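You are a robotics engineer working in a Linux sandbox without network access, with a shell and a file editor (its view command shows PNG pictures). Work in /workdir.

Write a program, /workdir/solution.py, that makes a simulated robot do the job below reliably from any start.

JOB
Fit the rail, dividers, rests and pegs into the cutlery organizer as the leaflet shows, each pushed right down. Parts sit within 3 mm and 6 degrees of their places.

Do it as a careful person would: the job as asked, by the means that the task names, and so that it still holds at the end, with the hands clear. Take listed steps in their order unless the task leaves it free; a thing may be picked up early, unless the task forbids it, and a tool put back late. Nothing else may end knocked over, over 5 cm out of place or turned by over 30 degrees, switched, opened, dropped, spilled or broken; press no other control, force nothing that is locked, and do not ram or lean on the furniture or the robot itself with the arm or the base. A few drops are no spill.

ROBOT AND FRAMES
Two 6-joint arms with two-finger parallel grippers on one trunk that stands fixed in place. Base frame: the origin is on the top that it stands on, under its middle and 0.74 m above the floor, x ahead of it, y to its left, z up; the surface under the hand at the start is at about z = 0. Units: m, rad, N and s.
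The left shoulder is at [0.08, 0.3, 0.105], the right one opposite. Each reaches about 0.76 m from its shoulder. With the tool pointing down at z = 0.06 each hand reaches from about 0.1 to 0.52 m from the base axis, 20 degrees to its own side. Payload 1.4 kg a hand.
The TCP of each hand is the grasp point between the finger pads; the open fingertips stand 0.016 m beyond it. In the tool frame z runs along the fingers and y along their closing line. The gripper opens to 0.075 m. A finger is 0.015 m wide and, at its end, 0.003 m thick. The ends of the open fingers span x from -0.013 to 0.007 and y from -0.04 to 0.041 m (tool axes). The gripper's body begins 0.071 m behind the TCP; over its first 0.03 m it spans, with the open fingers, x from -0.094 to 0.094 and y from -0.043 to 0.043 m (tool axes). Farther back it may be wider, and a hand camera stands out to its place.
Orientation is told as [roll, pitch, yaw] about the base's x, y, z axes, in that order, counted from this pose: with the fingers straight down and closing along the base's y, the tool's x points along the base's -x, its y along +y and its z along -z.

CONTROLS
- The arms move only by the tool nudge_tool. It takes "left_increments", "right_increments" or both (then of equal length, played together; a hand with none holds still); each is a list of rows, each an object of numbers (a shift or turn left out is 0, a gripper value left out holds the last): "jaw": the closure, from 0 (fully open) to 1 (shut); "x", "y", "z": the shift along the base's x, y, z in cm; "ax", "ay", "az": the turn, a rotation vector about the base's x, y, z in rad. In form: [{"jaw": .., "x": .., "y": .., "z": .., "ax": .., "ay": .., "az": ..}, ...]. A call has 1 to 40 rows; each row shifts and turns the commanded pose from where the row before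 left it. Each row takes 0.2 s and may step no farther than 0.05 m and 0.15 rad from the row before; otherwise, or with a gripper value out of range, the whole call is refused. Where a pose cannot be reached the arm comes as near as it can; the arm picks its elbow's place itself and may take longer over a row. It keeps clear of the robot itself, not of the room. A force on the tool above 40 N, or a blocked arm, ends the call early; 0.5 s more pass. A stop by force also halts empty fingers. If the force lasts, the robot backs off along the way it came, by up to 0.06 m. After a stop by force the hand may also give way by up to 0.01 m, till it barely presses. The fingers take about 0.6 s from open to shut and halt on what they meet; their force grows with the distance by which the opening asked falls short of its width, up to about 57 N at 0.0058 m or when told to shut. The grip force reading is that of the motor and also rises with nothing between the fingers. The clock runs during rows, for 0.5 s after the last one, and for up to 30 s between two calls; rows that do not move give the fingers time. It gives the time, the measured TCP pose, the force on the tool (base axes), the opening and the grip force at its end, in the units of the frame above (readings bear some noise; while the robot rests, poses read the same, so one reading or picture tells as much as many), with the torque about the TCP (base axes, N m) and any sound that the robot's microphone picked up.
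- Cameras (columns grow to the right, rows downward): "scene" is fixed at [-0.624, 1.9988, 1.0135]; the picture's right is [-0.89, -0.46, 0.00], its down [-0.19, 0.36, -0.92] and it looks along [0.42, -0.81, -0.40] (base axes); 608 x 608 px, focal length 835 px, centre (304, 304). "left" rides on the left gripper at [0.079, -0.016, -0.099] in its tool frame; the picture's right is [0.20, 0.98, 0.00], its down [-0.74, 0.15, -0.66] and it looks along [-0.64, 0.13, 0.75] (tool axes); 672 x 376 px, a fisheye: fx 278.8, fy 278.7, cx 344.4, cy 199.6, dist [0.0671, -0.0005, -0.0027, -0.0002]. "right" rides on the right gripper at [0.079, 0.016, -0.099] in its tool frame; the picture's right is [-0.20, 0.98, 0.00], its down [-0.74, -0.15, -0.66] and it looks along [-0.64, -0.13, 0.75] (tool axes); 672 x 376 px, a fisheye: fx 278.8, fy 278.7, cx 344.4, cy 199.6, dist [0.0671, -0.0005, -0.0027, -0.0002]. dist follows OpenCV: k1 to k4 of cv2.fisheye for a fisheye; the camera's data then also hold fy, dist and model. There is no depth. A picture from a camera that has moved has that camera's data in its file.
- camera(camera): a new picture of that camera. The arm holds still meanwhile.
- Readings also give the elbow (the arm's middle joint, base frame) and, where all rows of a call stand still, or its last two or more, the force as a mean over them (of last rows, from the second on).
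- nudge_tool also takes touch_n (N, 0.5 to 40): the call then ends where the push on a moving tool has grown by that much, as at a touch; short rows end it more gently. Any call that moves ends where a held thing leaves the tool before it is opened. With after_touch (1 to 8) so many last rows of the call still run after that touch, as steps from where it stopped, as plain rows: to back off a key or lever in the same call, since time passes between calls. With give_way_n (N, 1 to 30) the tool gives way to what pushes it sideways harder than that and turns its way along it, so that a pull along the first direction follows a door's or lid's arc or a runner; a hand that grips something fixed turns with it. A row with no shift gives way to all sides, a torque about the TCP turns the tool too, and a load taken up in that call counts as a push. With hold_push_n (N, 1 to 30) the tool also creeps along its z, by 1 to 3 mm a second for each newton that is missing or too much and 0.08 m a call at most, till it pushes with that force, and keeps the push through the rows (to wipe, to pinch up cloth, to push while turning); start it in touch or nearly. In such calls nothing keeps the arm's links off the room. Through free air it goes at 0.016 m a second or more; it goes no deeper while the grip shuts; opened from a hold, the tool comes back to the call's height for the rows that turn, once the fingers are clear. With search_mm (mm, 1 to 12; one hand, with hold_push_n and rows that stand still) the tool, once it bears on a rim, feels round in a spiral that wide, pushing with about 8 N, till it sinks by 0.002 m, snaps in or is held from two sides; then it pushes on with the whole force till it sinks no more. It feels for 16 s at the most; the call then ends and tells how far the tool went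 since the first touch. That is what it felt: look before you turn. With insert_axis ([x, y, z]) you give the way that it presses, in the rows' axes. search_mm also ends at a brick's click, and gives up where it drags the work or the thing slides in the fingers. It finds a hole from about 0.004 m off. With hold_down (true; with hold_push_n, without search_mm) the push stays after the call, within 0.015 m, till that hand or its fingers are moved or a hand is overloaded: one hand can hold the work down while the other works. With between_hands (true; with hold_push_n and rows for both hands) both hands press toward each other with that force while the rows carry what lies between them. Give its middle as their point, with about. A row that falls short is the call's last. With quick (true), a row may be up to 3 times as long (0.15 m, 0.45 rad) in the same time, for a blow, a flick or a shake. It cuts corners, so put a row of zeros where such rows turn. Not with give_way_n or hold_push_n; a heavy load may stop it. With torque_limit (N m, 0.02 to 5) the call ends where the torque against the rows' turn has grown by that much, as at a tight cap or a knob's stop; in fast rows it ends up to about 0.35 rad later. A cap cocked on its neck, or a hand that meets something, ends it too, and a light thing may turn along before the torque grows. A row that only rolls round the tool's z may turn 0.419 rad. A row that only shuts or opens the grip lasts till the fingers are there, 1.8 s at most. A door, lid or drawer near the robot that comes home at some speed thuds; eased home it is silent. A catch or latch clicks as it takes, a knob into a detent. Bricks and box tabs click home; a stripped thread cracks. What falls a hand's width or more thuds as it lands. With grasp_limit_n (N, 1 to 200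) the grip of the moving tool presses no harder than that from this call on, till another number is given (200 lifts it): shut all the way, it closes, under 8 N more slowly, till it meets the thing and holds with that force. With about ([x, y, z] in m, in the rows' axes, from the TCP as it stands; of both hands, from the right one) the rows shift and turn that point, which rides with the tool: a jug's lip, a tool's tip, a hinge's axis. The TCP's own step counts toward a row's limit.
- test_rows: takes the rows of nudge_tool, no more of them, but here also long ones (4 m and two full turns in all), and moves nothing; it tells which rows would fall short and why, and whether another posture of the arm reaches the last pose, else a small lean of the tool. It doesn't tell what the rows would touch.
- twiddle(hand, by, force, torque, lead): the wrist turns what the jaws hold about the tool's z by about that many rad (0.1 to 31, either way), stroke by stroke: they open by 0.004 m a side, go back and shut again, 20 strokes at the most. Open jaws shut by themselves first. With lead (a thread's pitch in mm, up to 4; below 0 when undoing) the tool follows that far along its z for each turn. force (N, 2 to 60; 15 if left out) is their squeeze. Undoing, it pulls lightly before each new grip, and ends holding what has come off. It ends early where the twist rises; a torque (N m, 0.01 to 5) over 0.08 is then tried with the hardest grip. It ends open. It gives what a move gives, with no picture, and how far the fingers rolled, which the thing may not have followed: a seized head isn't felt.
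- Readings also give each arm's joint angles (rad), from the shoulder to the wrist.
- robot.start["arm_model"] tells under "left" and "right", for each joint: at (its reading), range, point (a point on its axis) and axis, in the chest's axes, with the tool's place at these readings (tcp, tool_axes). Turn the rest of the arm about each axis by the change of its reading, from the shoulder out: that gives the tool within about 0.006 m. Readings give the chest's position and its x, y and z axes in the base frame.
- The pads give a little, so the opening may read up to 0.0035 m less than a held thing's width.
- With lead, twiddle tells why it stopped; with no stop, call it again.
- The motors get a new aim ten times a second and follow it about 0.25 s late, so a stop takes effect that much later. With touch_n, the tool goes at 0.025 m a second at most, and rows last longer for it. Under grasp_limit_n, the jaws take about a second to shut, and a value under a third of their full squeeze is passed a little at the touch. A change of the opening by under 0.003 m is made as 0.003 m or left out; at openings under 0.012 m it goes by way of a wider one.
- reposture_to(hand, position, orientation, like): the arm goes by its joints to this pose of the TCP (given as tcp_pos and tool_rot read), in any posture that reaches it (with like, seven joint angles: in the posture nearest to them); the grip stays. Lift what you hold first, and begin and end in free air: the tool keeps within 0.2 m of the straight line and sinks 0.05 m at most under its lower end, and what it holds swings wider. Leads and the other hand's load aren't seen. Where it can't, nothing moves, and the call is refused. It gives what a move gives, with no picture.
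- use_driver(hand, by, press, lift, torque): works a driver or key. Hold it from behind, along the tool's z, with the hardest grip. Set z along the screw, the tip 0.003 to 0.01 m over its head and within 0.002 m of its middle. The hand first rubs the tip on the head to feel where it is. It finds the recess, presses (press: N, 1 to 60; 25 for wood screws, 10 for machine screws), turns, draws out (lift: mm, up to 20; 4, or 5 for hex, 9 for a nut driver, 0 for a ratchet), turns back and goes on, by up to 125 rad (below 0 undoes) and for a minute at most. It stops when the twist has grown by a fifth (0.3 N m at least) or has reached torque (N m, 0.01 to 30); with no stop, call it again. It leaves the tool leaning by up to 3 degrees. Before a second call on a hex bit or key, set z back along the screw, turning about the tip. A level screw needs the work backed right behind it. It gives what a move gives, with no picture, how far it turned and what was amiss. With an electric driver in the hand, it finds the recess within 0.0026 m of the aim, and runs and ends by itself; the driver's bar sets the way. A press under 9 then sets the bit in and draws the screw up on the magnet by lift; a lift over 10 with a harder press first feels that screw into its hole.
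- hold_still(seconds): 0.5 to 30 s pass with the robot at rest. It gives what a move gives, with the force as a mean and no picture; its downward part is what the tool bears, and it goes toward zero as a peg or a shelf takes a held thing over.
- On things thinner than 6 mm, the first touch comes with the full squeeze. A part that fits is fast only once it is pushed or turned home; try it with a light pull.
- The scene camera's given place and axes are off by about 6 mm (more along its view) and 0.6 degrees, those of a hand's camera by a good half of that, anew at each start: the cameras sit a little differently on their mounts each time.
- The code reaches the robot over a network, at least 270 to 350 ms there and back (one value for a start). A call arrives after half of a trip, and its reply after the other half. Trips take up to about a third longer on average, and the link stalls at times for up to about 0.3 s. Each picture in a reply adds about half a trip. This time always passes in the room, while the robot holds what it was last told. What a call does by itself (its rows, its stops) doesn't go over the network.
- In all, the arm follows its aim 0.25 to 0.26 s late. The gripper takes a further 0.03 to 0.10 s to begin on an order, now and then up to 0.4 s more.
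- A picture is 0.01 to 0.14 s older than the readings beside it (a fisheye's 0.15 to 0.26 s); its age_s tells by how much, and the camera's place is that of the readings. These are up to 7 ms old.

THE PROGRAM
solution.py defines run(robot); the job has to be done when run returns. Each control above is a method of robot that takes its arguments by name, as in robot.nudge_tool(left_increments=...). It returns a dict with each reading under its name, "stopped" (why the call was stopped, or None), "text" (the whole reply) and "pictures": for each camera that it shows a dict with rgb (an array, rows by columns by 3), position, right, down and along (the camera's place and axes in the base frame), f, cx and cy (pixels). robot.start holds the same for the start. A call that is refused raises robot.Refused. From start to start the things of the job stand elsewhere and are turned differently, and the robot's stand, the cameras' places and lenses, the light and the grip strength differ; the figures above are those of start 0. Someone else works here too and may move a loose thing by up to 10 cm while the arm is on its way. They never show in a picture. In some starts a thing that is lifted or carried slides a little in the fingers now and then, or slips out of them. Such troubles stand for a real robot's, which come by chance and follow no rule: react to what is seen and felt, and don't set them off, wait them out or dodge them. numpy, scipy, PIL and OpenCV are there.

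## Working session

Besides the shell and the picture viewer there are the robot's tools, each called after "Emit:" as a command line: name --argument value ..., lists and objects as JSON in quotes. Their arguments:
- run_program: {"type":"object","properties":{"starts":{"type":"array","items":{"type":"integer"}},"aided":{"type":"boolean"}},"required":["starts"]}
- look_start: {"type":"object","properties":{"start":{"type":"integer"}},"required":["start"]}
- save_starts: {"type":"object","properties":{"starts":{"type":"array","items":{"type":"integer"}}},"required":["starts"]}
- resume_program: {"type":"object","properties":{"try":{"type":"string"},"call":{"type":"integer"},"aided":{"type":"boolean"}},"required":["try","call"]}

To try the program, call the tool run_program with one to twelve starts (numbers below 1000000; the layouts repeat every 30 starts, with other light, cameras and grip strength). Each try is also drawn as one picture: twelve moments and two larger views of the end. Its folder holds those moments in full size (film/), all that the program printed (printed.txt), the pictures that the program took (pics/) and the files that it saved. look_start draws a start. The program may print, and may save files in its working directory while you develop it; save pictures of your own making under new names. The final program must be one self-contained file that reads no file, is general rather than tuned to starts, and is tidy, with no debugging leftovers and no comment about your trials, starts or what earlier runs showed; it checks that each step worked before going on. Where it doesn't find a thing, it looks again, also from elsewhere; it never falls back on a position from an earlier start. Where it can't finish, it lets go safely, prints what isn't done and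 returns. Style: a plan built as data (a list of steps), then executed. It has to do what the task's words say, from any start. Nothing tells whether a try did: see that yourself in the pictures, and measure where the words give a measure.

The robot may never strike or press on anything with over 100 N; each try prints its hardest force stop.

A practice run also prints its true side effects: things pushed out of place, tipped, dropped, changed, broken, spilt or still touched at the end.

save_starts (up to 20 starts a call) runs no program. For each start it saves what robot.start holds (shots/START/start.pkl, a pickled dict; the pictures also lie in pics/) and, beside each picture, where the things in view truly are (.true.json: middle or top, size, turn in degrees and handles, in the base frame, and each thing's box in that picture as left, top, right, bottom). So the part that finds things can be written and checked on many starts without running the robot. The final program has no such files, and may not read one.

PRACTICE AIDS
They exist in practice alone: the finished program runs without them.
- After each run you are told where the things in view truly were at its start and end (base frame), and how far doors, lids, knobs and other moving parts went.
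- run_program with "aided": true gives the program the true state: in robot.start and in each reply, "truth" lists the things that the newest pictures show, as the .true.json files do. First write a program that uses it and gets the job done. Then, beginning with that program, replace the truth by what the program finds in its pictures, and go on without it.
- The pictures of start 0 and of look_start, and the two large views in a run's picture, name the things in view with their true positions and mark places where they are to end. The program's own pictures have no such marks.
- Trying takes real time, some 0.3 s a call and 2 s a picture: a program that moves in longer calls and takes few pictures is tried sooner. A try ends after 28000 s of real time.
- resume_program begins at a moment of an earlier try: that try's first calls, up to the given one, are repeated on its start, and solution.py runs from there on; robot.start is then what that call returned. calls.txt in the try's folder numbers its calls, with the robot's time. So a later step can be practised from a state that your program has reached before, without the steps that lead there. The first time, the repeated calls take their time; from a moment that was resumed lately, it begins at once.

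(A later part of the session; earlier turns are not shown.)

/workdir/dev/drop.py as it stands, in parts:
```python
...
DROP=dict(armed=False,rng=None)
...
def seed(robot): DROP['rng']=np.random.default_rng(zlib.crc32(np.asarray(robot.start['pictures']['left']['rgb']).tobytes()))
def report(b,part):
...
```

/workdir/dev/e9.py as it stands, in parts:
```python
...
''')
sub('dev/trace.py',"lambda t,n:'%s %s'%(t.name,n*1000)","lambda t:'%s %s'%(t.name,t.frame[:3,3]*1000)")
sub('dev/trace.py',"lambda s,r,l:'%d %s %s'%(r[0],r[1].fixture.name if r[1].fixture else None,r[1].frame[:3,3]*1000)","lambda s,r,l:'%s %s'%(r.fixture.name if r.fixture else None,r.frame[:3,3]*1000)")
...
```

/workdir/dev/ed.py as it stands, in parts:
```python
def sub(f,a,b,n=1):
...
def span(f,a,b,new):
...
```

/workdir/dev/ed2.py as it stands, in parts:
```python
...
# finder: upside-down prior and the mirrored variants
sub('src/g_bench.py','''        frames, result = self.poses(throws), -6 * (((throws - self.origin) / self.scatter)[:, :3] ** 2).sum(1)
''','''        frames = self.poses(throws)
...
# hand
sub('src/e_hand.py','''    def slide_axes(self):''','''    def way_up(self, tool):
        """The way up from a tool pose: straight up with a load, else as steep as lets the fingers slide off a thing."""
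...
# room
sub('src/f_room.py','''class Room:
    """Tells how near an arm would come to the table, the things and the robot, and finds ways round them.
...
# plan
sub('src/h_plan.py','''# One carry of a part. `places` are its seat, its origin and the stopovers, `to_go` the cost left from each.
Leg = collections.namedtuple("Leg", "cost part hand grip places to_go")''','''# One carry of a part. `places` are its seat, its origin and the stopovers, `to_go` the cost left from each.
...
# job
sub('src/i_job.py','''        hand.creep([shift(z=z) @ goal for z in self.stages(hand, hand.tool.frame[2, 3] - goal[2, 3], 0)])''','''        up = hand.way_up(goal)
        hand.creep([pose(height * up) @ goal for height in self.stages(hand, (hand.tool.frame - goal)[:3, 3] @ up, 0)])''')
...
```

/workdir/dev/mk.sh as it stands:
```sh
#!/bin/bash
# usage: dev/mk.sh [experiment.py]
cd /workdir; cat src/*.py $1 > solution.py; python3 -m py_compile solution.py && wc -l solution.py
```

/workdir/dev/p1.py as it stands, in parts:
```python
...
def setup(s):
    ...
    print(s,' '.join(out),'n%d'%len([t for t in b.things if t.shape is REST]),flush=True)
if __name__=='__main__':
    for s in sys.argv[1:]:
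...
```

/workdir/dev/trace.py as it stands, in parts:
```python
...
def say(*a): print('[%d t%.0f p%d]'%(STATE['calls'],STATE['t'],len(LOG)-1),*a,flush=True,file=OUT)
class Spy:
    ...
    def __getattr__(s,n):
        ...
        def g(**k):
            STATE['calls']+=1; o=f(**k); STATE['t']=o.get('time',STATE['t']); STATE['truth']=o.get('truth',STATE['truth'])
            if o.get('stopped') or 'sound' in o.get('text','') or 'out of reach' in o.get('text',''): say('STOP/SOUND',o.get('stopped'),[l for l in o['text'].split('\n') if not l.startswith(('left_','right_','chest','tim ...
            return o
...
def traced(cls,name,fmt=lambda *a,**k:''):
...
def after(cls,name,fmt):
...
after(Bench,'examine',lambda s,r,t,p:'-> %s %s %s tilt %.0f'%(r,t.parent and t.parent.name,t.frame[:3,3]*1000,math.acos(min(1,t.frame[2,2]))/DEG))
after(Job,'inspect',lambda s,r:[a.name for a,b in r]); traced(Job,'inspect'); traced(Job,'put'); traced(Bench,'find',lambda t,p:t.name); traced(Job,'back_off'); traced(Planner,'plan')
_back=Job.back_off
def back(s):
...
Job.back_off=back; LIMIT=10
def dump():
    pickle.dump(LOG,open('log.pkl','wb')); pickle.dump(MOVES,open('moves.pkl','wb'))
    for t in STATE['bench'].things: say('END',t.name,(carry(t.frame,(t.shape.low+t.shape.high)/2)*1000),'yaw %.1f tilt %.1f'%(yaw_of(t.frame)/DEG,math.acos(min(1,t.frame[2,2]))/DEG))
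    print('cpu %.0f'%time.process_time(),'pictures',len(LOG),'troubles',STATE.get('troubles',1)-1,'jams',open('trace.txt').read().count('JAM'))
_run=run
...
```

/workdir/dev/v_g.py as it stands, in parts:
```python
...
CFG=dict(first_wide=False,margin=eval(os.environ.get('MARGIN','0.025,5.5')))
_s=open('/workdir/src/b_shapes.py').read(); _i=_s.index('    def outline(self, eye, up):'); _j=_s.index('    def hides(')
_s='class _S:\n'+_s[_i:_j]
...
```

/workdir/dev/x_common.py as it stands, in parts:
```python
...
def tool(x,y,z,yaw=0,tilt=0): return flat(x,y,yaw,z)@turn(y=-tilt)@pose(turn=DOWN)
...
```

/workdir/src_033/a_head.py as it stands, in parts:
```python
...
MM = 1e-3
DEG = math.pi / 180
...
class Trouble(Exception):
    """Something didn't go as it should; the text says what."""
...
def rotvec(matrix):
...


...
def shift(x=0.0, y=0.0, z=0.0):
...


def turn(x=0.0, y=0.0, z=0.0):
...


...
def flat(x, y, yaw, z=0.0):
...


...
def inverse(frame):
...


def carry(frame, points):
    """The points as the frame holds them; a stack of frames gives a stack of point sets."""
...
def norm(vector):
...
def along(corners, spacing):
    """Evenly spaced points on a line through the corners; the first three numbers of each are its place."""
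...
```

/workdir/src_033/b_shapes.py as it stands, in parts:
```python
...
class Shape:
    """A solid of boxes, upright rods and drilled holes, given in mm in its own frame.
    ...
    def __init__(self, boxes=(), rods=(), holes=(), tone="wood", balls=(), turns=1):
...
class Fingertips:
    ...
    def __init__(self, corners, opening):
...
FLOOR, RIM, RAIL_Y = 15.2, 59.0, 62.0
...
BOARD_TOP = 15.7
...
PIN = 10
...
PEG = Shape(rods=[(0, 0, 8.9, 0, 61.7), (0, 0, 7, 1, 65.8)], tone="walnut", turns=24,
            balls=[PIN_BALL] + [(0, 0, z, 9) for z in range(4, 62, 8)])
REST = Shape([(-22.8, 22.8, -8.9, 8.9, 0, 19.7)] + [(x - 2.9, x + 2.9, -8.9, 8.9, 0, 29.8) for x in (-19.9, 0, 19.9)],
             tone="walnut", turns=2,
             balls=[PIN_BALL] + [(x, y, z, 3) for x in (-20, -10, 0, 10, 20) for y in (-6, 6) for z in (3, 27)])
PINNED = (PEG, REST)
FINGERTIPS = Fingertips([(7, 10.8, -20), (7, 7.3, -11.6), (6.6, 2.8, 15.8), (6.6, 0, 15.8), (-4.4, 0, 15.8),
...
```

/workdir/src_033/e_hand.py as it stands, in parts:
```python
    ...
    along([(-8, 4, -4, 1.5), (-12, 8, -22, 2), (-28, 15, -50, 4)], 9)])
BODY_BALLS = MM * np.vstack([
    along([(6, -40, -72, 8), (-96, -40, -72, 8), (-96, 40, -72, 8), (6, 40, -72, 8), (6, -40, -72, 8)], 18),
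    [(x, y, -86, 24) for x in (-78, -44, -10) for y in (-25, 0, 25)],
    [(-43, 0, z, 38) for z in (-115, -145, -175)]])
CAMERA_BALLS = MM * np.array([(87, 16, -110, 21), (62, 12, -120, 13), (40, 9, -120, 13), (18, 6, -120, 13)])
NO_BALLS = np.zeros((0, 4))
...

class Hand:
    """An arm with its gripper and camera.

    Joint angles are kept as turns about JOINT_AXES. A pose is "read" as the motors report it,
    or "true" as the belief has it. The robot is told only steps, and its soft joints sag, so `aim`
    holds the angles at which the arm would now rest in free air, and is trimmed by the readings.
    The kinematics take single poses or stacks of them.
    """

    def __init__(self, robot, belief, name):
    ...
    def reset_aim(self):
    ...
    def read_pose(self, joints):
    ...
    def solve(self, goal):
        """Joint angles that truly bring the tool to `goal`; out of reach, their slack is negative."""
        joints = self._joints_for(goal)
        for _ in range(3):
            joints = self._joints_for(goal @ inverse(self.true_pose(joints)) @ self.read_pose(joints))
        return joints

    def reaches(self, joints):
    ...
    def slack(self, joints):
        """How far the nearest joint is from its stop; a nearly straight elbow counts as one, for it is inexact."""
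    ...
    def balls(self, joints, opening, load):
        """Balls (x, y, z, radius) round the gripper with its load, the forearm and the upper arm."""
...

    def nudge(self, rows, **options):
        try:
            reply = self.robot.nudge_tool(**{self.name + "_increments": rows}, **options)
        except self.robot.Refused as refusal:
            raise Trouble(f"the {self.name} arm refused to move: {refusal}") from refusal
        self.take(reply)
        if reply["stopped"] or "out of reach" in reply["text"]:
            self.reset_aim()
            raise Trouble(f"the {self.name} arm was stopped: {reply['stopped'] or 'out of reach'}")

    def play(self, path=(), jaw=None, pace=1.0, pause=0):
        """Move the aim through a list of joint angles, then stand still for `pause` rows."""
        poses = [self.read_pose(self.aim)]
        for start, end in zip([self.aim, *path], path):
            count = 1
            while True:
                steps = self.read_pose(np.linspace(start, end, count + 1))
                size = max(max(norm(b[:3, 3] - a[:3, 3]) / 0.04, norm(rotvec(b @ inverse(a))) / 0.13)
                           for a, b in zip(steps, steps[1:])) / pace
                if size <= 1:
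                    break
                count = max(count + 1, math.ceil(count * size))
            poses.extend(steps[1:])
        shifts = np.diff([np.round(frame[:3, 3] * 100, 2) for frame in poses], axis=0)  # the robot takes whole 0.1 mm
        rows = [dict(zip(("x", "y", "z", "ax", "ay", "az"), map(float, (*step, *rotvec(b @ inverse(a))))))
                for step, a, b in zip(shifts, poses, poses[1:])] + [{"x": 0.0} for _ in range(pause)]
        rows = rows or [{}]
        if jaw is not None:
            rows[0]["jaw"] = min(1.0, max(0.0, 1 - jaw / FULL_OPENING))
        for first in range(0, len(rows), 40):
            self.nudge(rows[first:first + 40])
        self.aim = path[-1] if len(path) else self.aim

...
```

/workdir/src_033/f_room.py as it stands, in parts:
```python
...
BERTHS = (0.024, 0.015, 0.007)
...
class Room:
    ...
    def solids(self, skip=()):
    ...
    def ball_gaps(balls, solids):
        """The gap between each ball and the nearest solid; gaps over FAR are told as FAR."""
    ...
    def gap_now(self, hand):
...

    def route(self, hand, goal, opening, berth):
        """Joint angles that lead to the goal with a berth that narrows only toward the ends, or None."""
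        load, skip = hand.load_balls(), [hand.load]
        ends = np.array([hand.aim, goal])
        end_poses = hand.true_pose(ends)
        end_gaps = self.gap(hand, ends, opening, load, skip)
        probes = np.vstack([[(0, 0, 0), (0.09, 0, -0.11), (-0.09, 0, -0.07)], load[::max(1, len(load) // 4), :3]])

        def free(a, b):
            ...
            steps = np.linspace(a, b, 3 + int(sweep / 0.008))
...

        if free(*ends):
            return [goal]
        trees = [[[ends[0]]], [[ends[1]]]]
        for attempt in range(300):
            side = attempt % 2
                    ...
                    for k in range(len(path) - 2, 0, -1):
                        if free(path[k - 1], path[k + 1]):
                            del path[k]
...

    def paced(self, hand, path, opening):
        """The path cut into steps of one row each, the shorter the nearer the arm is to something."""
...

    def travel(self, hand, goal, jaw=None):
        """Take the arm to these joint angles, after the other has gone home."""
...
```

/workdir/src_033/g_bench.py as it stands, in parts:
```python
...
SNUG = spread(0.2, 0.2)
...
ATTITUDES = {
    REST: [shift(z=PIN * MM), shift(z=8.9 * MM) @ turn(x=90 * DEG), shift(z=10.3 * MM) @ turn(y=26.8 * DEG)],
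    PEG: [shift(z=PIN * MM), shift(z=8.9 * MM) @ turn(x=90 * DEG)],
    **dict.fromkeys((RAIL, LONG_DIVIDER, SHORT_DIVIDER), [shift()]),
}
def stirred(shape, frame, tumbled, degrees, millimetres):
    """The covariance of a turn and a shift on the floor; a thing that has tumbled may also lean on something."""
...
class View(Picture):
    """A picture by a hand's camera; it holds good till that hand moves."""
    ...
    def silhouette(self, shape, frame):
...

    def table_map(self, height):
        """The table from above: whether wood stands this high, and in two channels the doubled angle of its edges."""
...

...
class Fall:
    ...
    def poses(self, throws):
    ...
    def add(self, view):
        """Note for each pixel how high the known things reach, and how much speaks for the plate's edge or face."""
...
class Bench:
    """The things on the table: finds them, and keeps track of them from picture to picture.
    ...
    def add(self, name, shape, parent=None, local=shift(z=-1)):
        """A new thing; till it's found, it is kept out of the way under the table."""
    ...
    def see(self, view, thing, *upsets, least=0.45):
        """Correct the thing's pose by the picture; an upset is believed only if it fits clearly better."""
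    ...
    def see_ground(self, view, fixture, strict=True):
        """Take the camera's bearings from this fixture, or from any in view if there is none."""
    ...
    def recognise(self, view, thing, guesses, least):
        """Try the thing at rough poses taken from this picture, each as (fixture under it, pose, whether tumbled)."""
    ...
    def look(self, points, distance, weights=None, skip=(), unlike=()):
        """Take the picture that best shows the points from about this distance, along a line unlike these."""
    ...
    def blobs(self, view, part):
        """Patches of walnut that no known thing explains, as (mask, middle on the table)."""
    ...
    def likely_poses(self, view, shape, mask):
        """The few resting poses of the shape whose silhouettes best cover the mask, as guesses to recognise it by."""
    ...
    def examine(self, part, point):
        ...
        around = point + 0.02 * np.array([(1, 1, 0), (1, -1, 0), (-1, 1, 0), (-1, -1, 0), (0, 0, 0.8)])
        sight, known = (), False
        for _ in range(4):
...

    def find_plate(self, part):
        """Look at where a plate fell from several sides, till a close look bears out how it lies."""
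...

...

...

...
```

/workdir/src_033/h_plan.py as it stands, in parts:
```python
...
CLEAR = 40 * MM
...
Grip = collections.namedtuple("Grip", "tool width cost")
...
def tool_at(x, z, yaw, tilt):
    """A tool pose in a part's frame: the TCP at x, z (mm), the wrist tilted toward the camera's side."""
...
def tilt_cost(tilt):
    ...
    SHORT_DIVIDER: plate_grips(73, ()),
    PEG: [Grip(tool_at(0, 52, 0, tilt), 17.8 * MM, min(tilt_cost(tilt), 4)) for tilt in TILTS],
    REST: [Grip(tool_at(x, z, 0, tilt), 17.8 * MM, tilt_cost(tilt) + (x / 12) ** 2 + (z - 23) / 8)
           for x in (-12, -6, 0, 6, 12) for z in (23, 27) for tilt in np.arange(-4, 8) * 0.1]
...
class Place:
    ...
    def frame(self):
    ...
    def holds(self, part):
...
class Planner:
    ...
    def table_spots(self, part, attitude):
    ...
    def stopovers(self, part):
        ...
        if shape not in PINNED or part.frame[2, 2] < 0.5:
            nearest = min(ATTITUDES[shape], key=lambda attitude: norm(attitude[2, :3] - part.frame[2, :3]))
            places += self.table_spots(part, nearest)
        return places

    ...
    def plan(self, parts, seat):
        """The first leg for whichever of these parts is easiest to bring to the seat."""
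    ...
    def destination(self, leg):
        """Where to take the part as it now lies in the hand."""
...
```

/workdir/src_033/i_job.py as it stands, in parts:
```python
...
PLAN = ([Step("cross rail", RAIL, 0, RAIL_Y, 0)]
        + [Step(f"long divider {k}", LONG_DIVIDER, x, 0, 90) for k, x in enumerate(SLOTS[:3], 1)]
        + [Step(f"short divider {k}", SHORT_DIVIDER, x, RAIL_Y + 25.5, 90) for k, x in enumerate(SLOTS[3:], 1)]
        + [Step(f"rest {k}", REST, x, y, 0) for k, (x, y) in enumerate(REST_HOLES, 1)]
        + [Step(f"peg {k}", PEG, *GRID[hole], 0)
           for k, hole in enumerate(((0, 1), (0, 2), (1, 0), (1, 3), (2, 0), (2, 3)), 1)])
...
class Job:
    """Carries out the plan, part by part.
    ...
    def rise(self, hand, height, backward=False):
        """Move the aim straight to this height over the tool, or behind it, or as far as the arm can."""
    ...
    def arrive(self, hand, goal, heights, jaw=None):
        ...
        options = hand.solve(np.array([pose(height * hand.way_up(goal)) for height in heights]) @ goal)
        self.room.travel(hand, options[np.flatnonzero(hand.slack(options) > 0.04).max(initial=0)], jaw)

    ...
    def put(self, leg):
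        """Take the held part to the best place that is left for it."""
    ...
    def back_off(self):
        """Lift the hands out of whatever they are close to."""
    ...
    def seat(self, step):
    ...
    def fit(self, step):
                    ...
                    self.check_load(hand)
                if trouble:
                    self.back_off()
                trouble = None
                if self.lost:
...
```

View /workdir/pics/a.png

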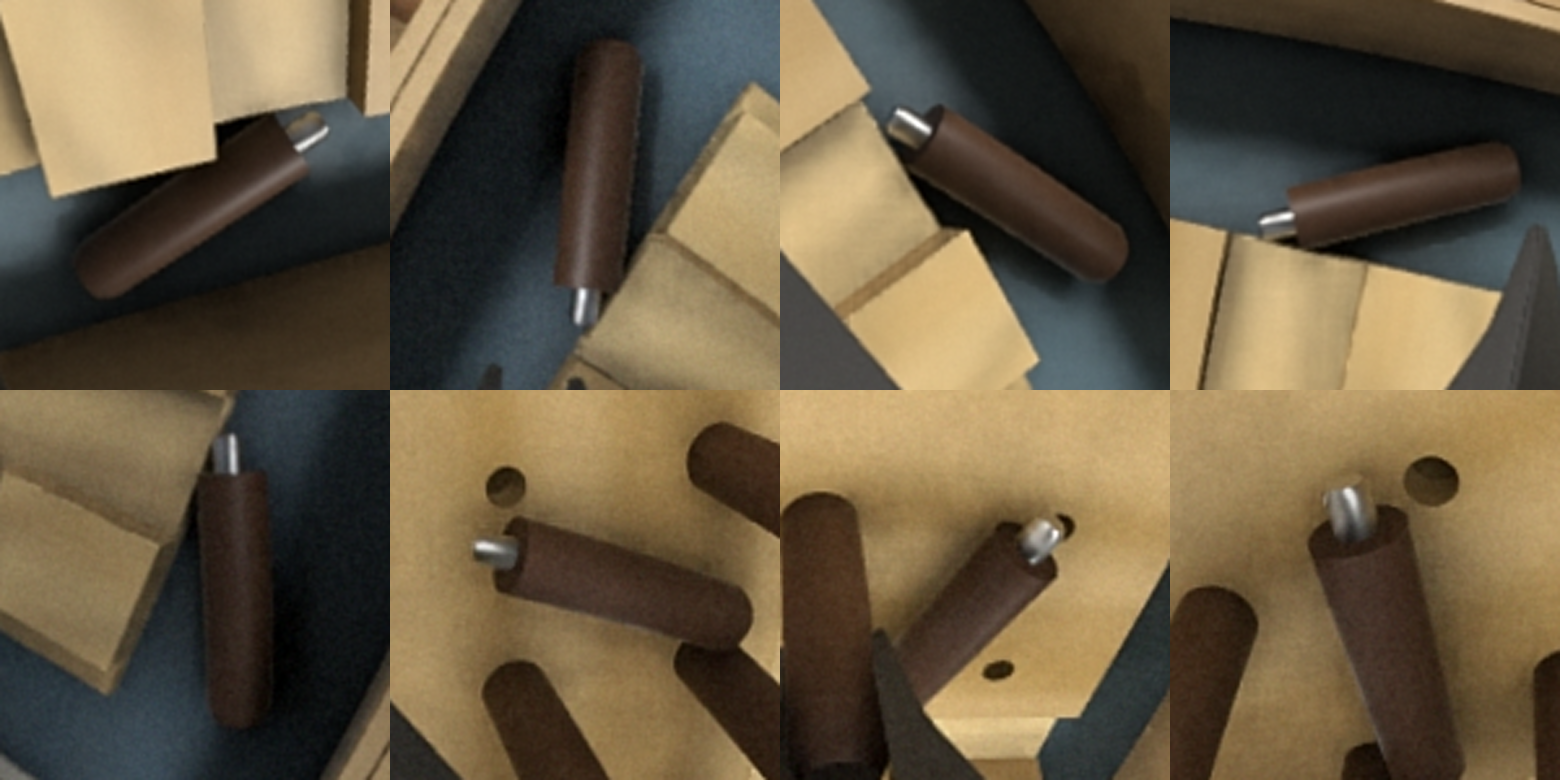

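```bash
cd /workdir/dev; for s in 0 3 7 12 16 22 27; do echo $s; done | xargs -P2 -n4 python3 p1.py > /tmp/p1_before.txt; cat > /tmp/e.py <<'E'
from ed import *
# --- hand
span('src/e_hand.py','        shifts = np.diff([np.round','        rows = rows or [{}]','''        rows = rows_through(poses) + [{"x": 0.0} for _ in range(pause)]
''')
sub('src/e_hand.py','''class Hand:
''','''def rows_through(poses):
    shifts = np.diff([np.round(frame[:3, 3] * 100, 2) for frame in poses], axis=0)  # the robot takes whole 0.1 mm
    return [dict(zip(("x", "y", "z", "ax", "ay", "az"), map(float, (*step, *rotvec(b @ inverse(a))))))
            for step, a, b in zip(shifts, poses, poses[1:])]


class Hand:
''')
sub('src/e_hand.py','''    def nudge(self''','''    def may_follow(self, path):
        """Whether the robot, which keeps a margin round itself, would let the aim go through these joint angles."""
        marks = np.linspace(0, len(path), min(len(path), 40) + 1).round().astype(int)
        rows = rows_through(self.read_pose(np.array([self.aim, *path])[marks]))
        with contextlib.suppress(self.robot.Refused):
            return "fall short" not in self.robot.test_rows(**{self.name + "_increments": rows})["text"]
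        return False

    def nudge(self''')
span('src/e_hand.py','BODY_BALLS = ','CAMERA_BALLS','''BODY_BALLS = MM * np.vstack([
    along([(6, -40, -74, 11), (-96, -40, -74, 11), (-96, 40, -74, 11), (6, 40, -74, 11), (6, -40, -74, 11)], 18),
    [(x, y, -88, 27) for x in (-78, -44, -10) for y in (-26, 0, 26)],
    [(-43, 0, z, 38) for z in (-115, -145, -175)]])
''')
# --- room
sub('src/f_room.py','''    def route(self, hand, goal, opening, berth):
        """Joint angles that lead to the goal with a berth that narrows only toward the ends, or None."""
''','''    def route(self, hand, goal, opening, berth, detour):
        """Joint angles that lead to the goal with a berth that narrows only toward the ends, or None.

        The way is the plainest that is found, unless a detour is asked for.
        """
''')
sub('src/f_room.py','        if free(*ends):','        if not detour and free(*ends):')
sub('src/f_room.py','in range(300):','in range(8 * detour, 300):')
sub('src/f_room.py','                        if free(path[k - 1]','                        if not detour and free(path[k - 1]')
span('src/f_room.py','    def travel(',None,'''    def travel(self, hand, goal, jaw=None, onward=()):
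        """Take the arm to these joint angles, after the other has gone home, if it may go on from there to those."""
        other = self.other(hand)
        if not self.guests and goal is not hand.home and norm(other.aim - other.home) > 0.12:
            self.travel(other, other.home)
        opening = max(hand.opening, jaw or 0)
        for berth in BERTHS:
            for detour in (False, True, True, True):
                path = self.route(hand, goal, opening, berth, detour)
                if not path:
                    break
                steps = self.paced(hand, path, opening)
                if hand.may_follow([*steps, *onward]):
                    hand.play(steps, jaw=jaw, pause=2)
                    return hand.reset_aim()
        raise Trouble(f"no free way for the {hand.name} arm")
''')
# --- job
sub('src/i_job.py','''        self.room.travel(hand, options[np.flatnonzero(hand.slack(options) > 0.04).max(initial=0)], jaw)''','''        above = options[np.flatnonzero(hand.slack(options) > 0.04).max(initial=0)]
        self.room.travel(hand, above, jaw, onward=[hand.solve(goal)])''')
sub('src/i_job.py','''            for _ in range(3):
                if self.room.gap_now(hand) < 6 * MM:
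                    self.rise(hand, CLEAR / 2)''','''            for _ in range(3):
                if self.room.gap_now(hand) < 6 * MM:
                    with contextlib.suppress(Trouble):
                        self.rise(hand, CLEAR / 2)''')
sub('src/i_job.py','''                if trouble:
                    self.back_off()
''','''                self.back_off()
''')
# --- plan
sub('src/h_plan.py','''TILTS = ''','''def side_grip(z, tilt):
    """A grip with the fingertips on a lying peg; one that is aslant stands the peg up."""
    return Grip(shift(-10 * MM * np.sign(tilt)) @ tool_at(0, z, 0, tilt), 17.8 * MM, 5)


TILTS = ''')
sub('src/h_plan.py','''min(tilt_cost(tilt), 4)) for tilt in TILTS],''','''min(tilt_cost(tilt), 4)) for tilt in TILTS]
    + [side_grip(z, tilt) for z in (18, 36, 54) for tilt in TILTS if abs(tilt) > 0.5],''')
span('src/h_plan.py','            nearest = min(ATTITUDES','        return places','''            places += self.table_spots(part, ATTITUDES[shape][shape in PINNED])
''')
# --- pin
sub('src/b_shapes.py','''PINNED = ''','''STEEL_PIN = Shape(rods=[(0, 0, 3.5, -PIN, -1)])
END_FOR_END = shift(z=PEG.high[2]) @ turn(y=math.pi)
PINNED = ''')
sub('src/g_bench.py','''    def table_map(''','''    def glint(self, frame):
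        """How strongly something shines where a part at this pose has its steel pin."""
        grey = np.append(self.rgb.min(2)[self.silhouette(STEEL_PIN, frame) > self.blind], 0)
        return np.ptp(np.percentile(grey, (25, 95)))

    def table_map(''')
span('src/g_bench.py','        sight, known = (), False','    def find_plate','''        sight, known, upright = (), False, np.zeros(3)
        for _ in range(4):
            view = self.look(around, 0.19, skip=[part], unlike=sight)
            sight = point - view.hand.camera.frame[:3, 3]
            self.see_ground(view, None)
            borne_out = known and self.see(view, part, stirred(part.shape, part.frame, True, 5, 5), least=0.6)
            if not borne_out:
                close = [mask for mask, middle in self.blobs(view, part) if norm(middle - point) < 0.04]
                if not close:
                    break
                guesses = [guess for mask in close for guess in self.likely_poses(view, part.shape, mask)]
                known = self.recognise(view, part, guesses, 0.55)
            if known and part.shape is PEG and part.frame[2, 2] < 0.9:
                upright += (view.glint(part.frame) - view.glint(part.frame @ END_FOR_END)) * part.frame[:3, 2]
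                if upright @ part.frame[:3, 2] < 0:
                    part.put(part.parent, part.own @ END_FOR_END, stirred(PEG, part.frame @ END_FOR_END, True, 2, 2))
            if borne_out:
                break
        return known

''')
# --- trace
span('dev/trace.py','_back=Job.back_off','def dump','''_init=Trouble.__init__
def tinit(s,*a):
    Exception.__init__(s,*a); STATE['troubles']=STATE.get('troubles',0)+1; say('TROUBLE raised',*a)
    if STATE['troubles']>LIMIT: raise RuntimeError('development limit')
Trouble.__init__=tinit; LIMIT=14
_may=Hand.may_follow
def may(s,p):
    r=_may(s,p)
    if not r: say('VETO',s.name,p[-1],STATE['text'][:170])
    return r
Hand.may_follow=may
_glint=View.glint
def glint(s,f):
    r=_glint(s,f); say('   glint %.0f'%r,f[:3,3]*1000); s.entry.setdefault('glints',[]).append((f,s.hand.camera.frame,r)); return r
View.glint=glint
''')
sub('dev/trace.py',"traced(Job,'back_off'); ","")
sub('dev/trace.py',"STATE.get('troubles',1)-1","STATE.get('troubles',0),'vetoes',open('trace.txt').read().count('VETO')")
sub('dev/trace.py',"STATE['t']=o.get(","STATE['text']=o.get('text',''); STATE['t']=o.get(")
E
PYTHONPATH=. python3 /tmp/e.py; for s in 0 3 7 12 16 22 27; do echo $s; done | xargs -P2 -n4 python3 p1.py > /tmp/p1_after.txt; sort -n /tmp/p1_before.txt; sort -n /tmp/p1_after.txt
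```

```text
0 8l+27 9l+58 8l+58 8l+58 17rl 17rl 9l 16rl 22rl 7l 7l 7l 7r 7l 7r n3
3 9l+81 8r+58 8r+58 9r+58 9r 9r 8r 9r 18r 7r 7r 7r 7r 7r 7r n3
7 8l+27 8l+58 8l+58 8l+58 9l 10l 9l 9l 16rl 7l 7l 6l 7l 7l 7l n3
12 8l+27 8l+58 8l+58 8l+58 17rl 17rl 10l 16rl 32rl 7l 7l 7l 7r 7l 7r n3
16 8l+27 10l+58 9l+58 8l+58 17rl 16r 9l 9l 10l 7l 7l 7l 6r 7l 6r n3
22 8l+27 8l+58 8l+58 8l+58 10r 9r 12l 11r 34rrl 7r 7r 7r 6r 7r 6r n3
27 8l+27 8l+58 8l+58 8l+58 9l 17rl 8l 19rl 34rrl 7l 7l 7l 7l 7l 7r n3
0 8l+27 9l+58 8l+58 8l+58 17rl 17rl 9l 16rl 22rl 7l 7l 7l 7r 7l 7r n3
3 9l+81 8r+58 8r+58 9r+58 9r 9r 8r 9r 18r 7r 7r 7r 7r 7r 7r n3
7 8l+27 8l+58 8l+58 8l+58 9l 10l 9l 9l 16rl 7l 7l 6l 7l 7l 7l n3
12 8l+27 8l+58 8l+58 8l+58 17rl 17rl 10l 16rl 32rl 7l 7l 7l 7r 7l 7r n3
16 8l+27 10l+58 9l+58 8l+58 17rl 16r 9l 9l 15l 7l 7l 7l 6r 7l 6r n3
22 8l+27 8l+58 8l+58 8l+58 10r 9r 17rl 20rl 34rrl 7r 7r 7r 6r 7r 6r n3
27 8l+27 8l+58 8l+58 8l+58 9l 17rl 8l 19rl 34rrl 7l 7l 7l 7l 7l 7r n3
```

```bash
cd /workdir/dev; PYTHONPATH=. python3 - <<'E'
from ed import *
span('src/g_bench.py','        grey = np.append(','    def table_map','''        grey = self.rgb.min(2)[self.silhouette(STEEL_PIN, frame) > self.blind]
        return np.ptp(np.percentile(grey, (25, 95))) if len(grey) else 0

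''')
E
cat > p5.py <<'E'
from p1 import *
def prep(s,n):
    job,T=setup(s); b=job.bench
    while sum(t.shape is REST for t in b.things)<3: b.add('rest',REST)
    for st in PLAN[:9+n]:
        p=[t for t in b.things if t.shape is st.shape and t not in job.fitted.values()][0]; pl=job.seat(st); p.put(pl.fixture,pl.local,SNUG); job.fitted[st]=p
    return job,[t for t in b.things if t.shape is PEG and t not in job.fitted.values()][0],PLAN[9+n]
def legs(job,p,st):
    txt=''
    for k in range(5):
        try:
            leg=job.planner.plan([p],job.seat(st))
            if not k: txt+='%.0f'%leg.cost
            p.put(leg.hand.tool,inverse(leg.grip.tool),SNUG); leg.hand.load=p
            pl=job.planner.destination(leg); leg.hand.load=None; p.put(pl.fixture,pl.local,SNUG); txt+=' '+leg.hand.name[0]+'%.1f>'%math.acos(-leg.grip.tool[2,2])+(pl.fixture.name[0] if pl.fixture else 't')
            if job.seat(st).holds(p): break
        except Trouble as e: txt+='FAIL'; break
    return txt
if __name__=='__main__':
  for s in map(int,sys.argv[1:]):
    rng=np.random.default_rng(s)
    for k in range(6):
        job,p,st=prep(s,rng.integers(6)); b=job.bench
        while True:
            u=rng.uniform(0,1.15); c=(1-u)*p.frame[:2,3]+u*job.seat(st).frame[:2,3]+rng.normal(0,0.035,2); yaw=rng.uniform(0,6.3)
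            for fx,z in((None,0),(b.tray,FLOOR*MM),(b.board,BOARD_TOP*MM)):
                F=flat(*c,yaw,z+0.3*MM)@shift(y=0.03)@ATTITUDES[PEG][1]; B=np.hstack([carry(F,PEG.balls[:,:3]),PEG.balls[:,3:]])
                g=b.room.ball_gaps(B,b.room.solids([p])); 
                if g.min()>-0.0002 and (fx is None or (g[1:]<0.001).sum()>5): break
            else: continue
            break
        side=b.room.ball_gaps(B+(0,0,0.02,0) ,b.room.solids([p,]))[1:] if fx else g[1:]
        p.put(fx,inverse(fx.frame)@F if fx else F,SNUG); t0=time.time()
        print(s,fx and fx.name,np.round(c*1000),'yaw %.0f side %.0f..%.0f'%(yaw/DEG,side.min()*1000,side.max()*1000),legs(job,p,st),'%.0fs'%(time.time()-t0),flush=True)
E
for s in 0 3 7 12 18 22; do echo $s; done | xargs -P2 -n3 python3 p5.py | sort -n
```

```text
0 board [ 272. -192.] yaw 312 side 20..20 14 r0.6>o 0s
0 board [318. -32.] yaw 82 side 20..21 30 r1.6>t r0.9>o 15s
0 board [320. -45.] yaw 83 side 3..21 30 r1.5>t r0.9>o 13s
0 organizer [275.  58.] yaw 309 side 12..20 27 r0.8>b r0.3>o 12s
0 organizer [311.  79.] yaw 235 side 20..20 22 l1.1>b l0.3>o 4s
0 organizer [347. 113.] yaw 138 side 11..20 31 l1.6>t l0.8>o 11s
3 board [ 298. -471.] yaw 261 side 20..20 13 r0.6>o 0s
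3 organizer [ 228. -218.] yaw 61 side 11..20 31 r1.6>t r0.9>o 11s
3 organizer [ 236. -321.] yaw 103 side 10..20 31 r1.6>t r0.9>o 11s
3 organizer [ 276. -225.] yaw 285 side 20..20 20 r0.7>b r0.3>o 3s
3 organizer [ 296. -316.] yaw 336 side 8..20 22 r0.8>b r0.3>o 3s
3 organizer [ 303. -300.] yaw 317 side 20..20 22 r1.1>b r0.2>o 3s
7 None [269. 100.] yaw 78 side -0..16 FAIL 8s
7 board [282.  63.] yaw 300 side 20..21 13 l0.9>o 0s
7 organizer [292. 158.] yaw 117 side 8..20 32 l1.5>t l0.9>o 10s
7 organizer [296. 207.] yaw 288 side 20..20 17 l0.7>o 4s
7 organizer [333. 270.] yaw 108 side 10..20 31 l1.6>t l0.9>o 11s
7 organizer [365. 225.] yaw 213 side 3..17 47 l1.4>t l1.0>o 10s
12 board [ 310. -104.] yaw 21 side 2..20 13 r0.9>o 0s
12 board [301. -38.] yaw 263 side 8..20 13 l0.6>o 0s
12 board [314. -83.] yaw 281 side 1..17 FAIL 8s
12 organizer [320.  79.] yaw 39 side 6..20 24 r0.8>b r0.4>o 9s
12 organizer [332.  90.] yaw 180 side 16..20 24 l1.1>b l0.4>o 9s
12 organizer [357.  86.] yaw 165 side 5..20 33 l1.7>t r0.8>o 12s
18 board [ 261. -366.] yaw 73 side 8..20 27 r1.1>o 8s
18 board [ 324. -248.] yaw 340 side 20..21 13 r0.9>o 0s
18 board [ 330. -290.] yaw 45 side 20..22 19 r1.1>o 4s
18 organizer [ 237. -117.] yaw 19 side 8..20 21 r0.9>b r0.3>o 4s
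18 organizer [ 268. -169.] yaw 94 side 4..4 FAIL 9s
18 organizer [331. -46.] yaw 120 side 19..20 31 r1.6>t l0.8>o 11s
22 board [ 257. -174.] yaw 166 side 20..20 20 l0.8>b r0.3>o 4s
22 board [ 261. -144.] yaw 296 side 20..20 14 r0.7>o 4s
22 board [ 262. -227.] yaw 149 side 20..20 31 r2.0>t r0.8>o 12s
22 board [ 282. -168.] yaw 37 side 20..20 13 r1.0>o 0s
22 organizer [260. -14.] yaw 308 side 20..20 19 r0.7>b r0.2>o 6s
22 organizer [304.  30.] yaw 172 side 20..20 21 l0.9>b r0.4>o 4s
```

```bash
cd /workdir/dev; cat > t_pegs.py <<'E'

_fitj=Job.fit
def fitj(s,step):
    DROP['armed']=step in DROP['steps']; c=STATE['calls']; STATE['troubles']=0
    try: _fitj(s,step); print('done',step.name,STATE['calls']-c,'tr',STATE['troubles']) if step in DROP['steps'] else None
    except RuntimeError: print('LIMIT',step.name,STATE['calls']-c); raise
Job.fit=fitj
after(Bench,'examine',lambda s,r,t,p:'TRUTH '+report(s,t))
_survey=Bench.survey
def survey(s):
    r=_survey(s)
    if not any(st.shape is REST for st in PLAN): return []
    return r
Bench.survey=survey
LIMIT=9
_run3=run
def run(robot):
    seed(robot); DROP['steps']=PICK(); _run3(robot)
E
cat > t_pegs1.py <<'E'
PLAN=PLAN[9:13]
def PICK(): return PLAN
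E
cd ..; dev/mk.sh "dev/trace.py dev/drop.py dev/t_pegs.py dev/t_pegs1.py"
```

```text
2443 solution.py
```

Emit:
run_program --starts '[31,33,37,42,48,52]' --aided true

```text
start 31: the program ran to its end; ended at 1054 s after 417 calls; force stops 0; side effects: none; picture: runs/041_start31/film.png
truly, at the start (base frame, m): cutlery organizer middle [0.33, 0.299, 0.03], turned 91.0 degrees; cross rail middle [0.36, 0.68, 0.028], turned 0.0 degrees; long divider middle [0.305, 0.64, 0.028], turned 0.0 degrees; long divider middle [0.305, 0.6, 0.028], turned 0.0 degrees; long divider middle [0.305, 0.56, 0.028], turned 0.0 degrees; short divider middle [0.393, 0.015, 0.028], turned 0.0 degrees; short divider middle [0.393, -0.055, 0.028], turned 0.0 degrees; dish peg middle [0.26, 0.035, 0.043], turned -90.0 degrees; dish peg middle [0.26, -0.02, 0.043], turned -90.0 degrees; dish peg middle [0.26, -0.075, 0.043], turned -90.0 degrees; dish peg middle [0.315, 0.035, 0.043], turned -90.0 degrees; dish peg middle [0.315, -0.02, 0.043], turned -90.0 degrees; dish peg middle [0.315, -0.075, 0.043], turned -90.0 degrees; cutlery rest middle [0.14, 0.182, 0.02], turned 13.0 degrees; cutlery rest middle [0.049, -0.12, 0.02], turned 75.0 degrees; leaflet middle [0.588, 0.336, 0.133], turned -91.0 degrees
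truly, at the end (base frame, m): cutlery organizer middle [0.33, 0.299, 0.03], turned 91.0 degrees; cross rail middle [0.36, 0.68, 0.028], turned 0.0 degrees; long divider middle [0.305, 0.64, 0.028], turned 0.0 degrees; long divider middle [0.305, 0.6, 0.028], turned 0.0 degrees; long divider middle [0.305, 0.56, 0.028], turned 0.0 degrees; short divider middle [0.393, 0.015, 0.028], turned 0.0 degrees; short divider middle [0.393, -0.055, 0.028], turned 0.0 degrees; dish peg middle [0.292, 0.408, 0.043], turned -141.0 degrees; dish peg middle [0.338, 0.321, 0.043], turned -82.0 degrees; dish peg middle [0.293, 0.365, 0.043], turned -166.0 degrees; dish peg middle [0.335, 0.454, 0.043], turned 141.0 degrees; cutlery rest middle [0.14, 0.182, 0.02], turned 13.0 degrees; cutlery rest middle [0.112, 0.054, 0.02], turned -101.0 degrees
done peg 1 65 tr 3
done peg 2 90 tr 2
done peg 3 58 tr 3
done peg 4 162 tr 6
All parts are fitted.
JUDGE OK [1. 0.]
cpu 131 pictures 103 troubles 6 vetoes 12 jams 0

start 33: the program ran to its end; ended at 1330 s after 549 calls; force stops 0; side effects: none; picture: runs/041_start33/film.png
truly, at the start (base frame, m): cutlery organizer middle [0.304, -0.179, 0.03], turned -87.0 degrees; cross rail middle [0.36, 0.18, 0.028], turned 0.0 degrees; long divider middle [0.305, 0.14, 0.028], turned 0.0 degrees; long divider middle [0.305, 0.1, 0.028], turned 0.0 degrees; long divider middle [0.305, 0.06, 0.028], turned 0.0 degrees; short divider middle [0.393, -0.485, 0.028], turned 0.0 degrees; short divider middle [0.393, -0.555, 0.028], turned 0.0 degrees; dish peg middle [0.26, -0.465, 0.043], turned -90.0 degrees; dish peg middle [0.26, -0.52, 0.043], turned -90.0 degrees; dish peg middle [0.26, -0.575, 0.043], turned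 -90.0 degrees; dish peg middle [0.315, -0.465, 0.043], turned -90.0 degrees; dish peg middle [0.315, -0.52, 0.043], turned -90.0 degrees; dish peg middle [0.315, -0.575, 0.043], turned -90.0 degrees; cutlery rest middle [0.135, -0.419, 0.02], turned -154.0 degrees; cutlery rest middle [0.106, -0.615, 0.02], turned -155.0 degrees; cutlery rest middle [0.196, -0.674, 0.02], turned 17.0 degrees
truly, at the end (base frame, m): cutlery organizer middle [0.304, -0.179, 0.03], turned -87.0 degrees; cross rail middle [0.36, 0.18, 0.028], turned 0.0 degrees; long divider middle [0.305, 0.14, 0.028], turned 0.0 degrees; long divider middle [0.305, 0.1, 0.028], turned 0.0 degrees; long divider middle [0.305, 0.06, 0.028], turned 0.0 degrees; short divider middle [0.393, -0.485, 0.028], turned 0.0 degrees; short divider middle [0.393, -0.555, 0.028], turned 0.0 degrees; dish peg middle [0.346, -0.287, 0.043], turned -118.0 degrees; dish peg middle [0.265, -0.386, 0.009], turned 102.0 degrees; dish peg middle [0.297, -0.202, 0.043], turned 171.0 degrees; dish peg middle [0.343, -0.243, 0.043], turned 150.0 degrees; dish peg middle [0.315, -0.52, 0.043], turned -90.0 degrees; dish peg middle [0.315, -0.575, 0.043], turned -90.0 degrees; cutlery rest middle [0.135, -0.419, 0.02], turned -154.0 degrees; cutlery rest middle [0.106, -0.615, 0.02], turned -155.0 degrees; cutlery rest middle [0.297, -0.339, 0.038], turned 100.0 degrees
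done peg 1 55 tr 2
done peg 2 85 tr 2
done peg 3 88 tr 4
LIMIT peg 4 292
JUDGE BAD peg 4(63,0,0) n1 [0.9 0. ]
CRASH RuntimeError('development limit')
cpu 192 pictures 155 troubles 10 vetoes 0 jams 0

start 37: the program ran to its end; ended at 1399 s after 584 calls; force stops 0; side effects: none; picture: runs/041_start37/film.png
truly, at the start (base frame, m): cutlery organizer middle [0.322, 0.32, 0.03], turned -81.0 degrees; cross rail middle [0.36, 0.68, 0.028], turned 0.0 degrees; long divider middle [0.305, 0.64, 0.028], turned 0.0 degrees; long divider middle [0.305, 0.6, 0.028], turned 0.0 degrees; long divider middle [0.305, 0.56, 0.028], turned 0.0 degrees; short divider middle [0.393, 0.015, 0.028], turned 0.0 degrees; short divider middle [0.393, -0.055, 0.028], turned 0.0 degrees; dish peg middle [0.26, 0.035, 0.043], turned -90.0 degrees; dish peg middle [0.26, -0.02, 0.043], turned -90.0 degrees; dish peg middle [0.26, -0.075, 0.043], turned -90.0 degrees; dish peg middle [0.315, 0.035, 0.043], turned -90.0 degrees; dish peg middle [0.315, -0.02, 0.043], turned -90.0 degrees; dish peg middle [0.315, -0.075, 0.043], turned -90.0 degrees; cutlery rest middle [0.2, -0.02, 0.025], turned -90.0 degrees; cutlery rest middle [0.268, -0.166, 0.02], turned 57.0 degrees; leaflet middle [0.596, 0.312, 0.133], turned -91.0 degrees
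truly, at the end (base frame, m): cutlery organizer middle [0.322, 0.32, 0.03], turned -81.0 degrees; cross rail middle [0.36, 0.68, 0.028], turned 0.0 degrees; long divider middle [0.305, 0.64, 0.028], turned 0.0 degrees; long divider middle [0.305, 0.6, 0.028], turned 0.0 degrees; long divider middle [0.305, 0.56, 0.028], turned 0.0 degrees; short divider middle [0.393, 0.015, 0.028], turned 0.0 degrees; short divider middle [0.393, -0.055, 0.028], turned 0.0 degrees; dish peg middle [0.375, 0.216, 0.043], turned -70.0 degrees; dish peg middle [0.317, 0.296, 0.043], turned -145.0 degrees; dish peg middle [0.26, -0.075, 0.043], turned -90.0 degrees; dish peg middle [0.367, 0.26, 0.043], turned 106.0 degrees; dish peg middle [0.338, 0.166, 0.043], turned -124.0 degrees; dish peg middle [0.315, -0.075, 0.043], turned -90.0 degrees; cutlery rest middle [0.154, 0.05, 0.019], turned 57.0 degrees; cutlery rest middle [0.2, -0.02, 0.025], turned -90.0 degrees; cutlery rest middle [0.268, -0.164, 0.02], turned 56.0 degrees
done peg 1 169 tr 2
done peg 2 83 tr 2
done peg 3 106 tr 2
done peg 4 191 tr 3
All parts are fitted.
JUDGE OK [0.8 0. ]
cpu 157 pictures 153 troubles 3 vetoes 0 jams 1

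start 42: the program ran to its end; ended at 1397 s after 554 calls; force stops 0; side effects: none; picture: runs/041_start42/film.png
truly, at the start (base frame, m): cutlery organizer middle [0.316, 0.219, 0.03], turned -85.0 degrees; cross rail middle [0.36, 0.58, 0.028], turned 0.0 degrees; long divider middle [0.305, 0.54, 0.028], turned 0.0 degrees; long divider middle [0.305, 0.5, 0.028], turned 0.0 degrees; long divider middle [0.305, 0.46, 0.028], turned 0.0 degrees; short divider middle [0.393, -0.085, 0.028], turned 0.0 degrees; short divider middle [0.393, -0.155, 0.028], turned 0.0 degrees; dish peg middle [0.26, -0.065, 0.043], turned -90.0 degrees; dish peg middle [0.26, -0.12, 0.043], turned -90.0 degrees; dish peg middle [0.26, -0.175, 0.043], turned -90.0 degrees; dish peg middle [0.315, -0.065, 0.043], turned -90.0 degrees; dish peg middle [0.315, -0.12, 0.043], turned -90.0 degrees; dish peg middle [0.315, -0.175, 0.043], turned -90.0 degrees; cutlery rest middle [0.196, -0.004, 0.009], turned -20.0 degrees; cutlery rest middle [0.163, -0.103, 0.02], turned 83.0 degrees; cutlery rest middle [0.277, -0.266, 0.02], turned 160.0 degrees
truly, at the end (base frame, m): cutlery organizer middle [0.316, 0.219, 0.03], turned -85.0 degrees; cross rail middle [0.36, 0.58, 0.028], turned 0.0 degrees; long divider middle [0.305, 0.54, 0.028], turned 0.0 degrees; long divider middle [0.305, 0.5, 0.028], turned 0.0 degrees; long divider middle [0.305, 0.46, 0.028], turned 0.0 degrees; short divider middle [0.393, -0.085, 0.028], turned 0.0 degrees; short divider middle [0.393, -0.155, 0.028], turned 0.0 degrees; dish peg middle [0.357, 0.155, 0.043], turned 151.0 degrees; dish peg middle [0.31, 0.196, 0.043], turned 146.0 degrees; dish peg middle [0.26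, -0.175, 0.043], turned -90.0 degrees; dish peg middle [0.361, 0.112, 0.043], turned 128.0 degrees; dish peg middle [0.32, 0.065, 0.043], turned 128.0 degrees; dish peg middle [0.315, -0.175, 0.043], turned -90.0 degrees; cutlery rest middle [0.196, -0.004, 0.009], turned -20.0 degrees; cutlery rest middle [0.163, -0.103, 0.02], turned 83.0 degrees; cutlery rest middle [0.277, -0.266, 0.02], turned 160.0 degrees
done peg 1 256 tr 4
done peg 2 75 tr 4
done peg 3 47 tr 4
done peg 4 137 tr 2
All parts are fitted.
JUDGE OK [1.2 0. ]
cpu 132 pictures 134 troubles 2 vetoes 0 jams 4

start 48: the program ran to its end; ended at 1801 s after 739 calls; force stops 0; side effects: none; picture: runs/041_start48/film.png
truly, at the start (base frame, m): cutlery organizer middle [0.325, 0.003, 0.03], turned -86.0 degrees; cross rail middle [0.36, 0.38, 0.028], turned 0.0 degrees; long divider middle [0.305, 0.34, 0.028], turned 0.0 degrees; long divider middle [0.305, 0.3, 0.028], turned 0.0 degrees; long divider middle [0.305, 0.26, 0.028], turned 0.0 degrees; short divider middle [0.393, -0.285, 0.028], turned 0.0 degrees; short divider middle [0.393, -0.355, 0.028], turned 0.0 degrees; dish peg middle [0.26, -0.265, 0.043], turned -90.0 degrees; dish peg middle [0.26, -0.32, 0.043], turned -90.0 degrees; dish peg middle [0.26, -0.375, 0.043], turned -90.0 degrees; dish peg middle [0.315, -0.265, 0.043], turned -90.0 degrees; dish peg middle [0.315, -0.32, 0.043], turned -90.0 degrees; dish peg middle [0.315, -0.375, 0.043], turned -90.0 degrees; cutlery rest middle [0.004, -0.121, 0.02], turned 80.0 degrees; cutlery rest middle [0.193, -0.48, 0.02], turned -177.0 degrees; leaflet middle [0.601, -0.016, 0.133], turned -90.0 degrees
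truly, at the end (base frame, m): cutlery organizer middle [0.325, 0.003, 0.03], turned -86.0 degrees; cross rail middle [0.36, 0.38, 0.028], turned 0.0 degrees; long divider middle [0.305, 0.34, 0.028], turned 0.0 degrees; long divider middle [0.305, 0.3, 0.028], turned 0.0 degrees; long divider middle [0.305, 0.26, 0.028], turned 0.0 degrees; short divider middle [0.393, -0.285, 0.028], turned 0.0 degrees; short divider middle [0.393, -0.355, 0.028], turned 0.0 degrees; dish peg middle [0.328, -0.152, 0.043], turned -41.0 degrees; dish peg middle [0.26, -0.32, 0.043], turned -90.0 degrees; dish peg middle [0.365, -0.229, 0.015], turned -56.0 degrees; dish peg middle [0.365, -0.062, 0.043], turned -125.0 degrees; dish peg middle [0.368, -0.103, 0.053], turned -179.0 degrees; dish peg middle [0.319, -0.02, 0.043], turned -30.0 degrees; cutlery rest middle [0.004, -0.121, 0.02], turned 80.0 degrees; cutlery rest middle [0.132, -0.204, 0.02], turned 17.0 degrees; cutlery rest middle [0.193, -0.48, 0.02], turned -178.0 degrees
done peg 1 133 tr 2
done peg 2 504 tr 4
done peg 3 17 tr 2
done peg 4 48 tr 2
All parts are fitted.
JUDGE BAD peg 2(2,0,10) n1 [1.1 0. ]
cpu 96 pictures 160 troubles 2 vetoes 0 jams 26

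start 52: the program ran to its end; ended at 608 s after 233 calls; force stops 0; side effects: none; picture: runs/041_start52/film.png
truly, at the start (base frame, m): cutlery organizer middle [0.313, 0.095, 0.03], turned -95.0 degrees; cross rail middle [0.36, 0.48, 0.028], turned 0.0 degrees; long divider middle [0.305, 0.44, 0.028], turned 0.0 degrees; long divider middle [0.305, 0.4, 0.028], turned 0.0 degrees; long divider middle [0.305, 0.36, 0.028], turned 0.0 degrees; short divider middle [0.393, -0.185, 0.028], turned 0.0 degrees; short divider middle [0.393, -0.255, 0.028], turned 0.0 degrees; dish peg middle [0.26, -0.165, 0.043], turned -90.0 degrees; dish peg middle [0.26, -0.22, 0.043], turned -90.0 degrees; dish peg middle [0.26, -0.275, 0.043], turned -90.0 degrees; dish peg middle [0.315, -0.165, 0.043], turned -90.0 degrees; dish peg middle [0.315, -0.22, 0.043], turned -90.0 degrees; dish peg middle [0.315, -0.275, 0.043], turned -90.0 degrees; cutlery rest middle [0.129, -0.169, 0.009], turned -57.0 degrees; cutlery rest middle [0.025, -0.093, 0.02], turned 26.0 degrees; cutlery rest middle [0.264, -0.388, 0.02], turned -155.0 degrees
truly, at the end (base frame, m): cutlery organizer middle [0.313, 0.095, 0.03], turned -95.0 degrees; cross rail middle [0.36, 0.48, 0.028], turned 0.0 degrees; long divider middle [0.305, 0.44, 0.028], turned 0.0 degrees; long divider middle [0.305, 0.4, 0.028], turned 0.0 degrees; long divider middle [0.305, 0.36, 0.028], turned 0.0 degrees; short divider middle [0.393, -0.185, 0.028], turned 0.0 degrees; short divider middle [0.393, -0.255, 0.028], turned 0.0 degrees; dish peg middle [0.26, -0.165, 0.043], turned -90.0 degrees; dish peg middle [0.26, -0.22, 0.043], turned -90.0 degrees; dish peg middle [0.26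, -0.275, 0.043], turned -90.0 degrees; dish peg middle [0.315, -0.165, 0.043], turned -90.0 degrees; dish peg middle [0.315, -0.22, 0.043], turned -90.0 degrees; dish peg middle [0.327, -0.116, 0.009], turned -93.0 degrees; cutlery rest middle [0.129, -0.169, 0.009], turned -57.0 degrees; cutlery rest middle [0.025, -0.093, 0.02], turned 26.0 degrees; cutlery rest middle [0.249, -0.36, 0.009], turned -133.0 degrees
LIMIT peg 1 200
JUDGE BAD peg 1(143,0,-34) peg 2(99,0,-34) peg 3(191,0,-34) peg 4(68,0,-34) n4 [0, 0]
CRASH RuntimeError('development limit')
cpu 122 pictures 72 troubles 10 vetoes 0 jams 0
```

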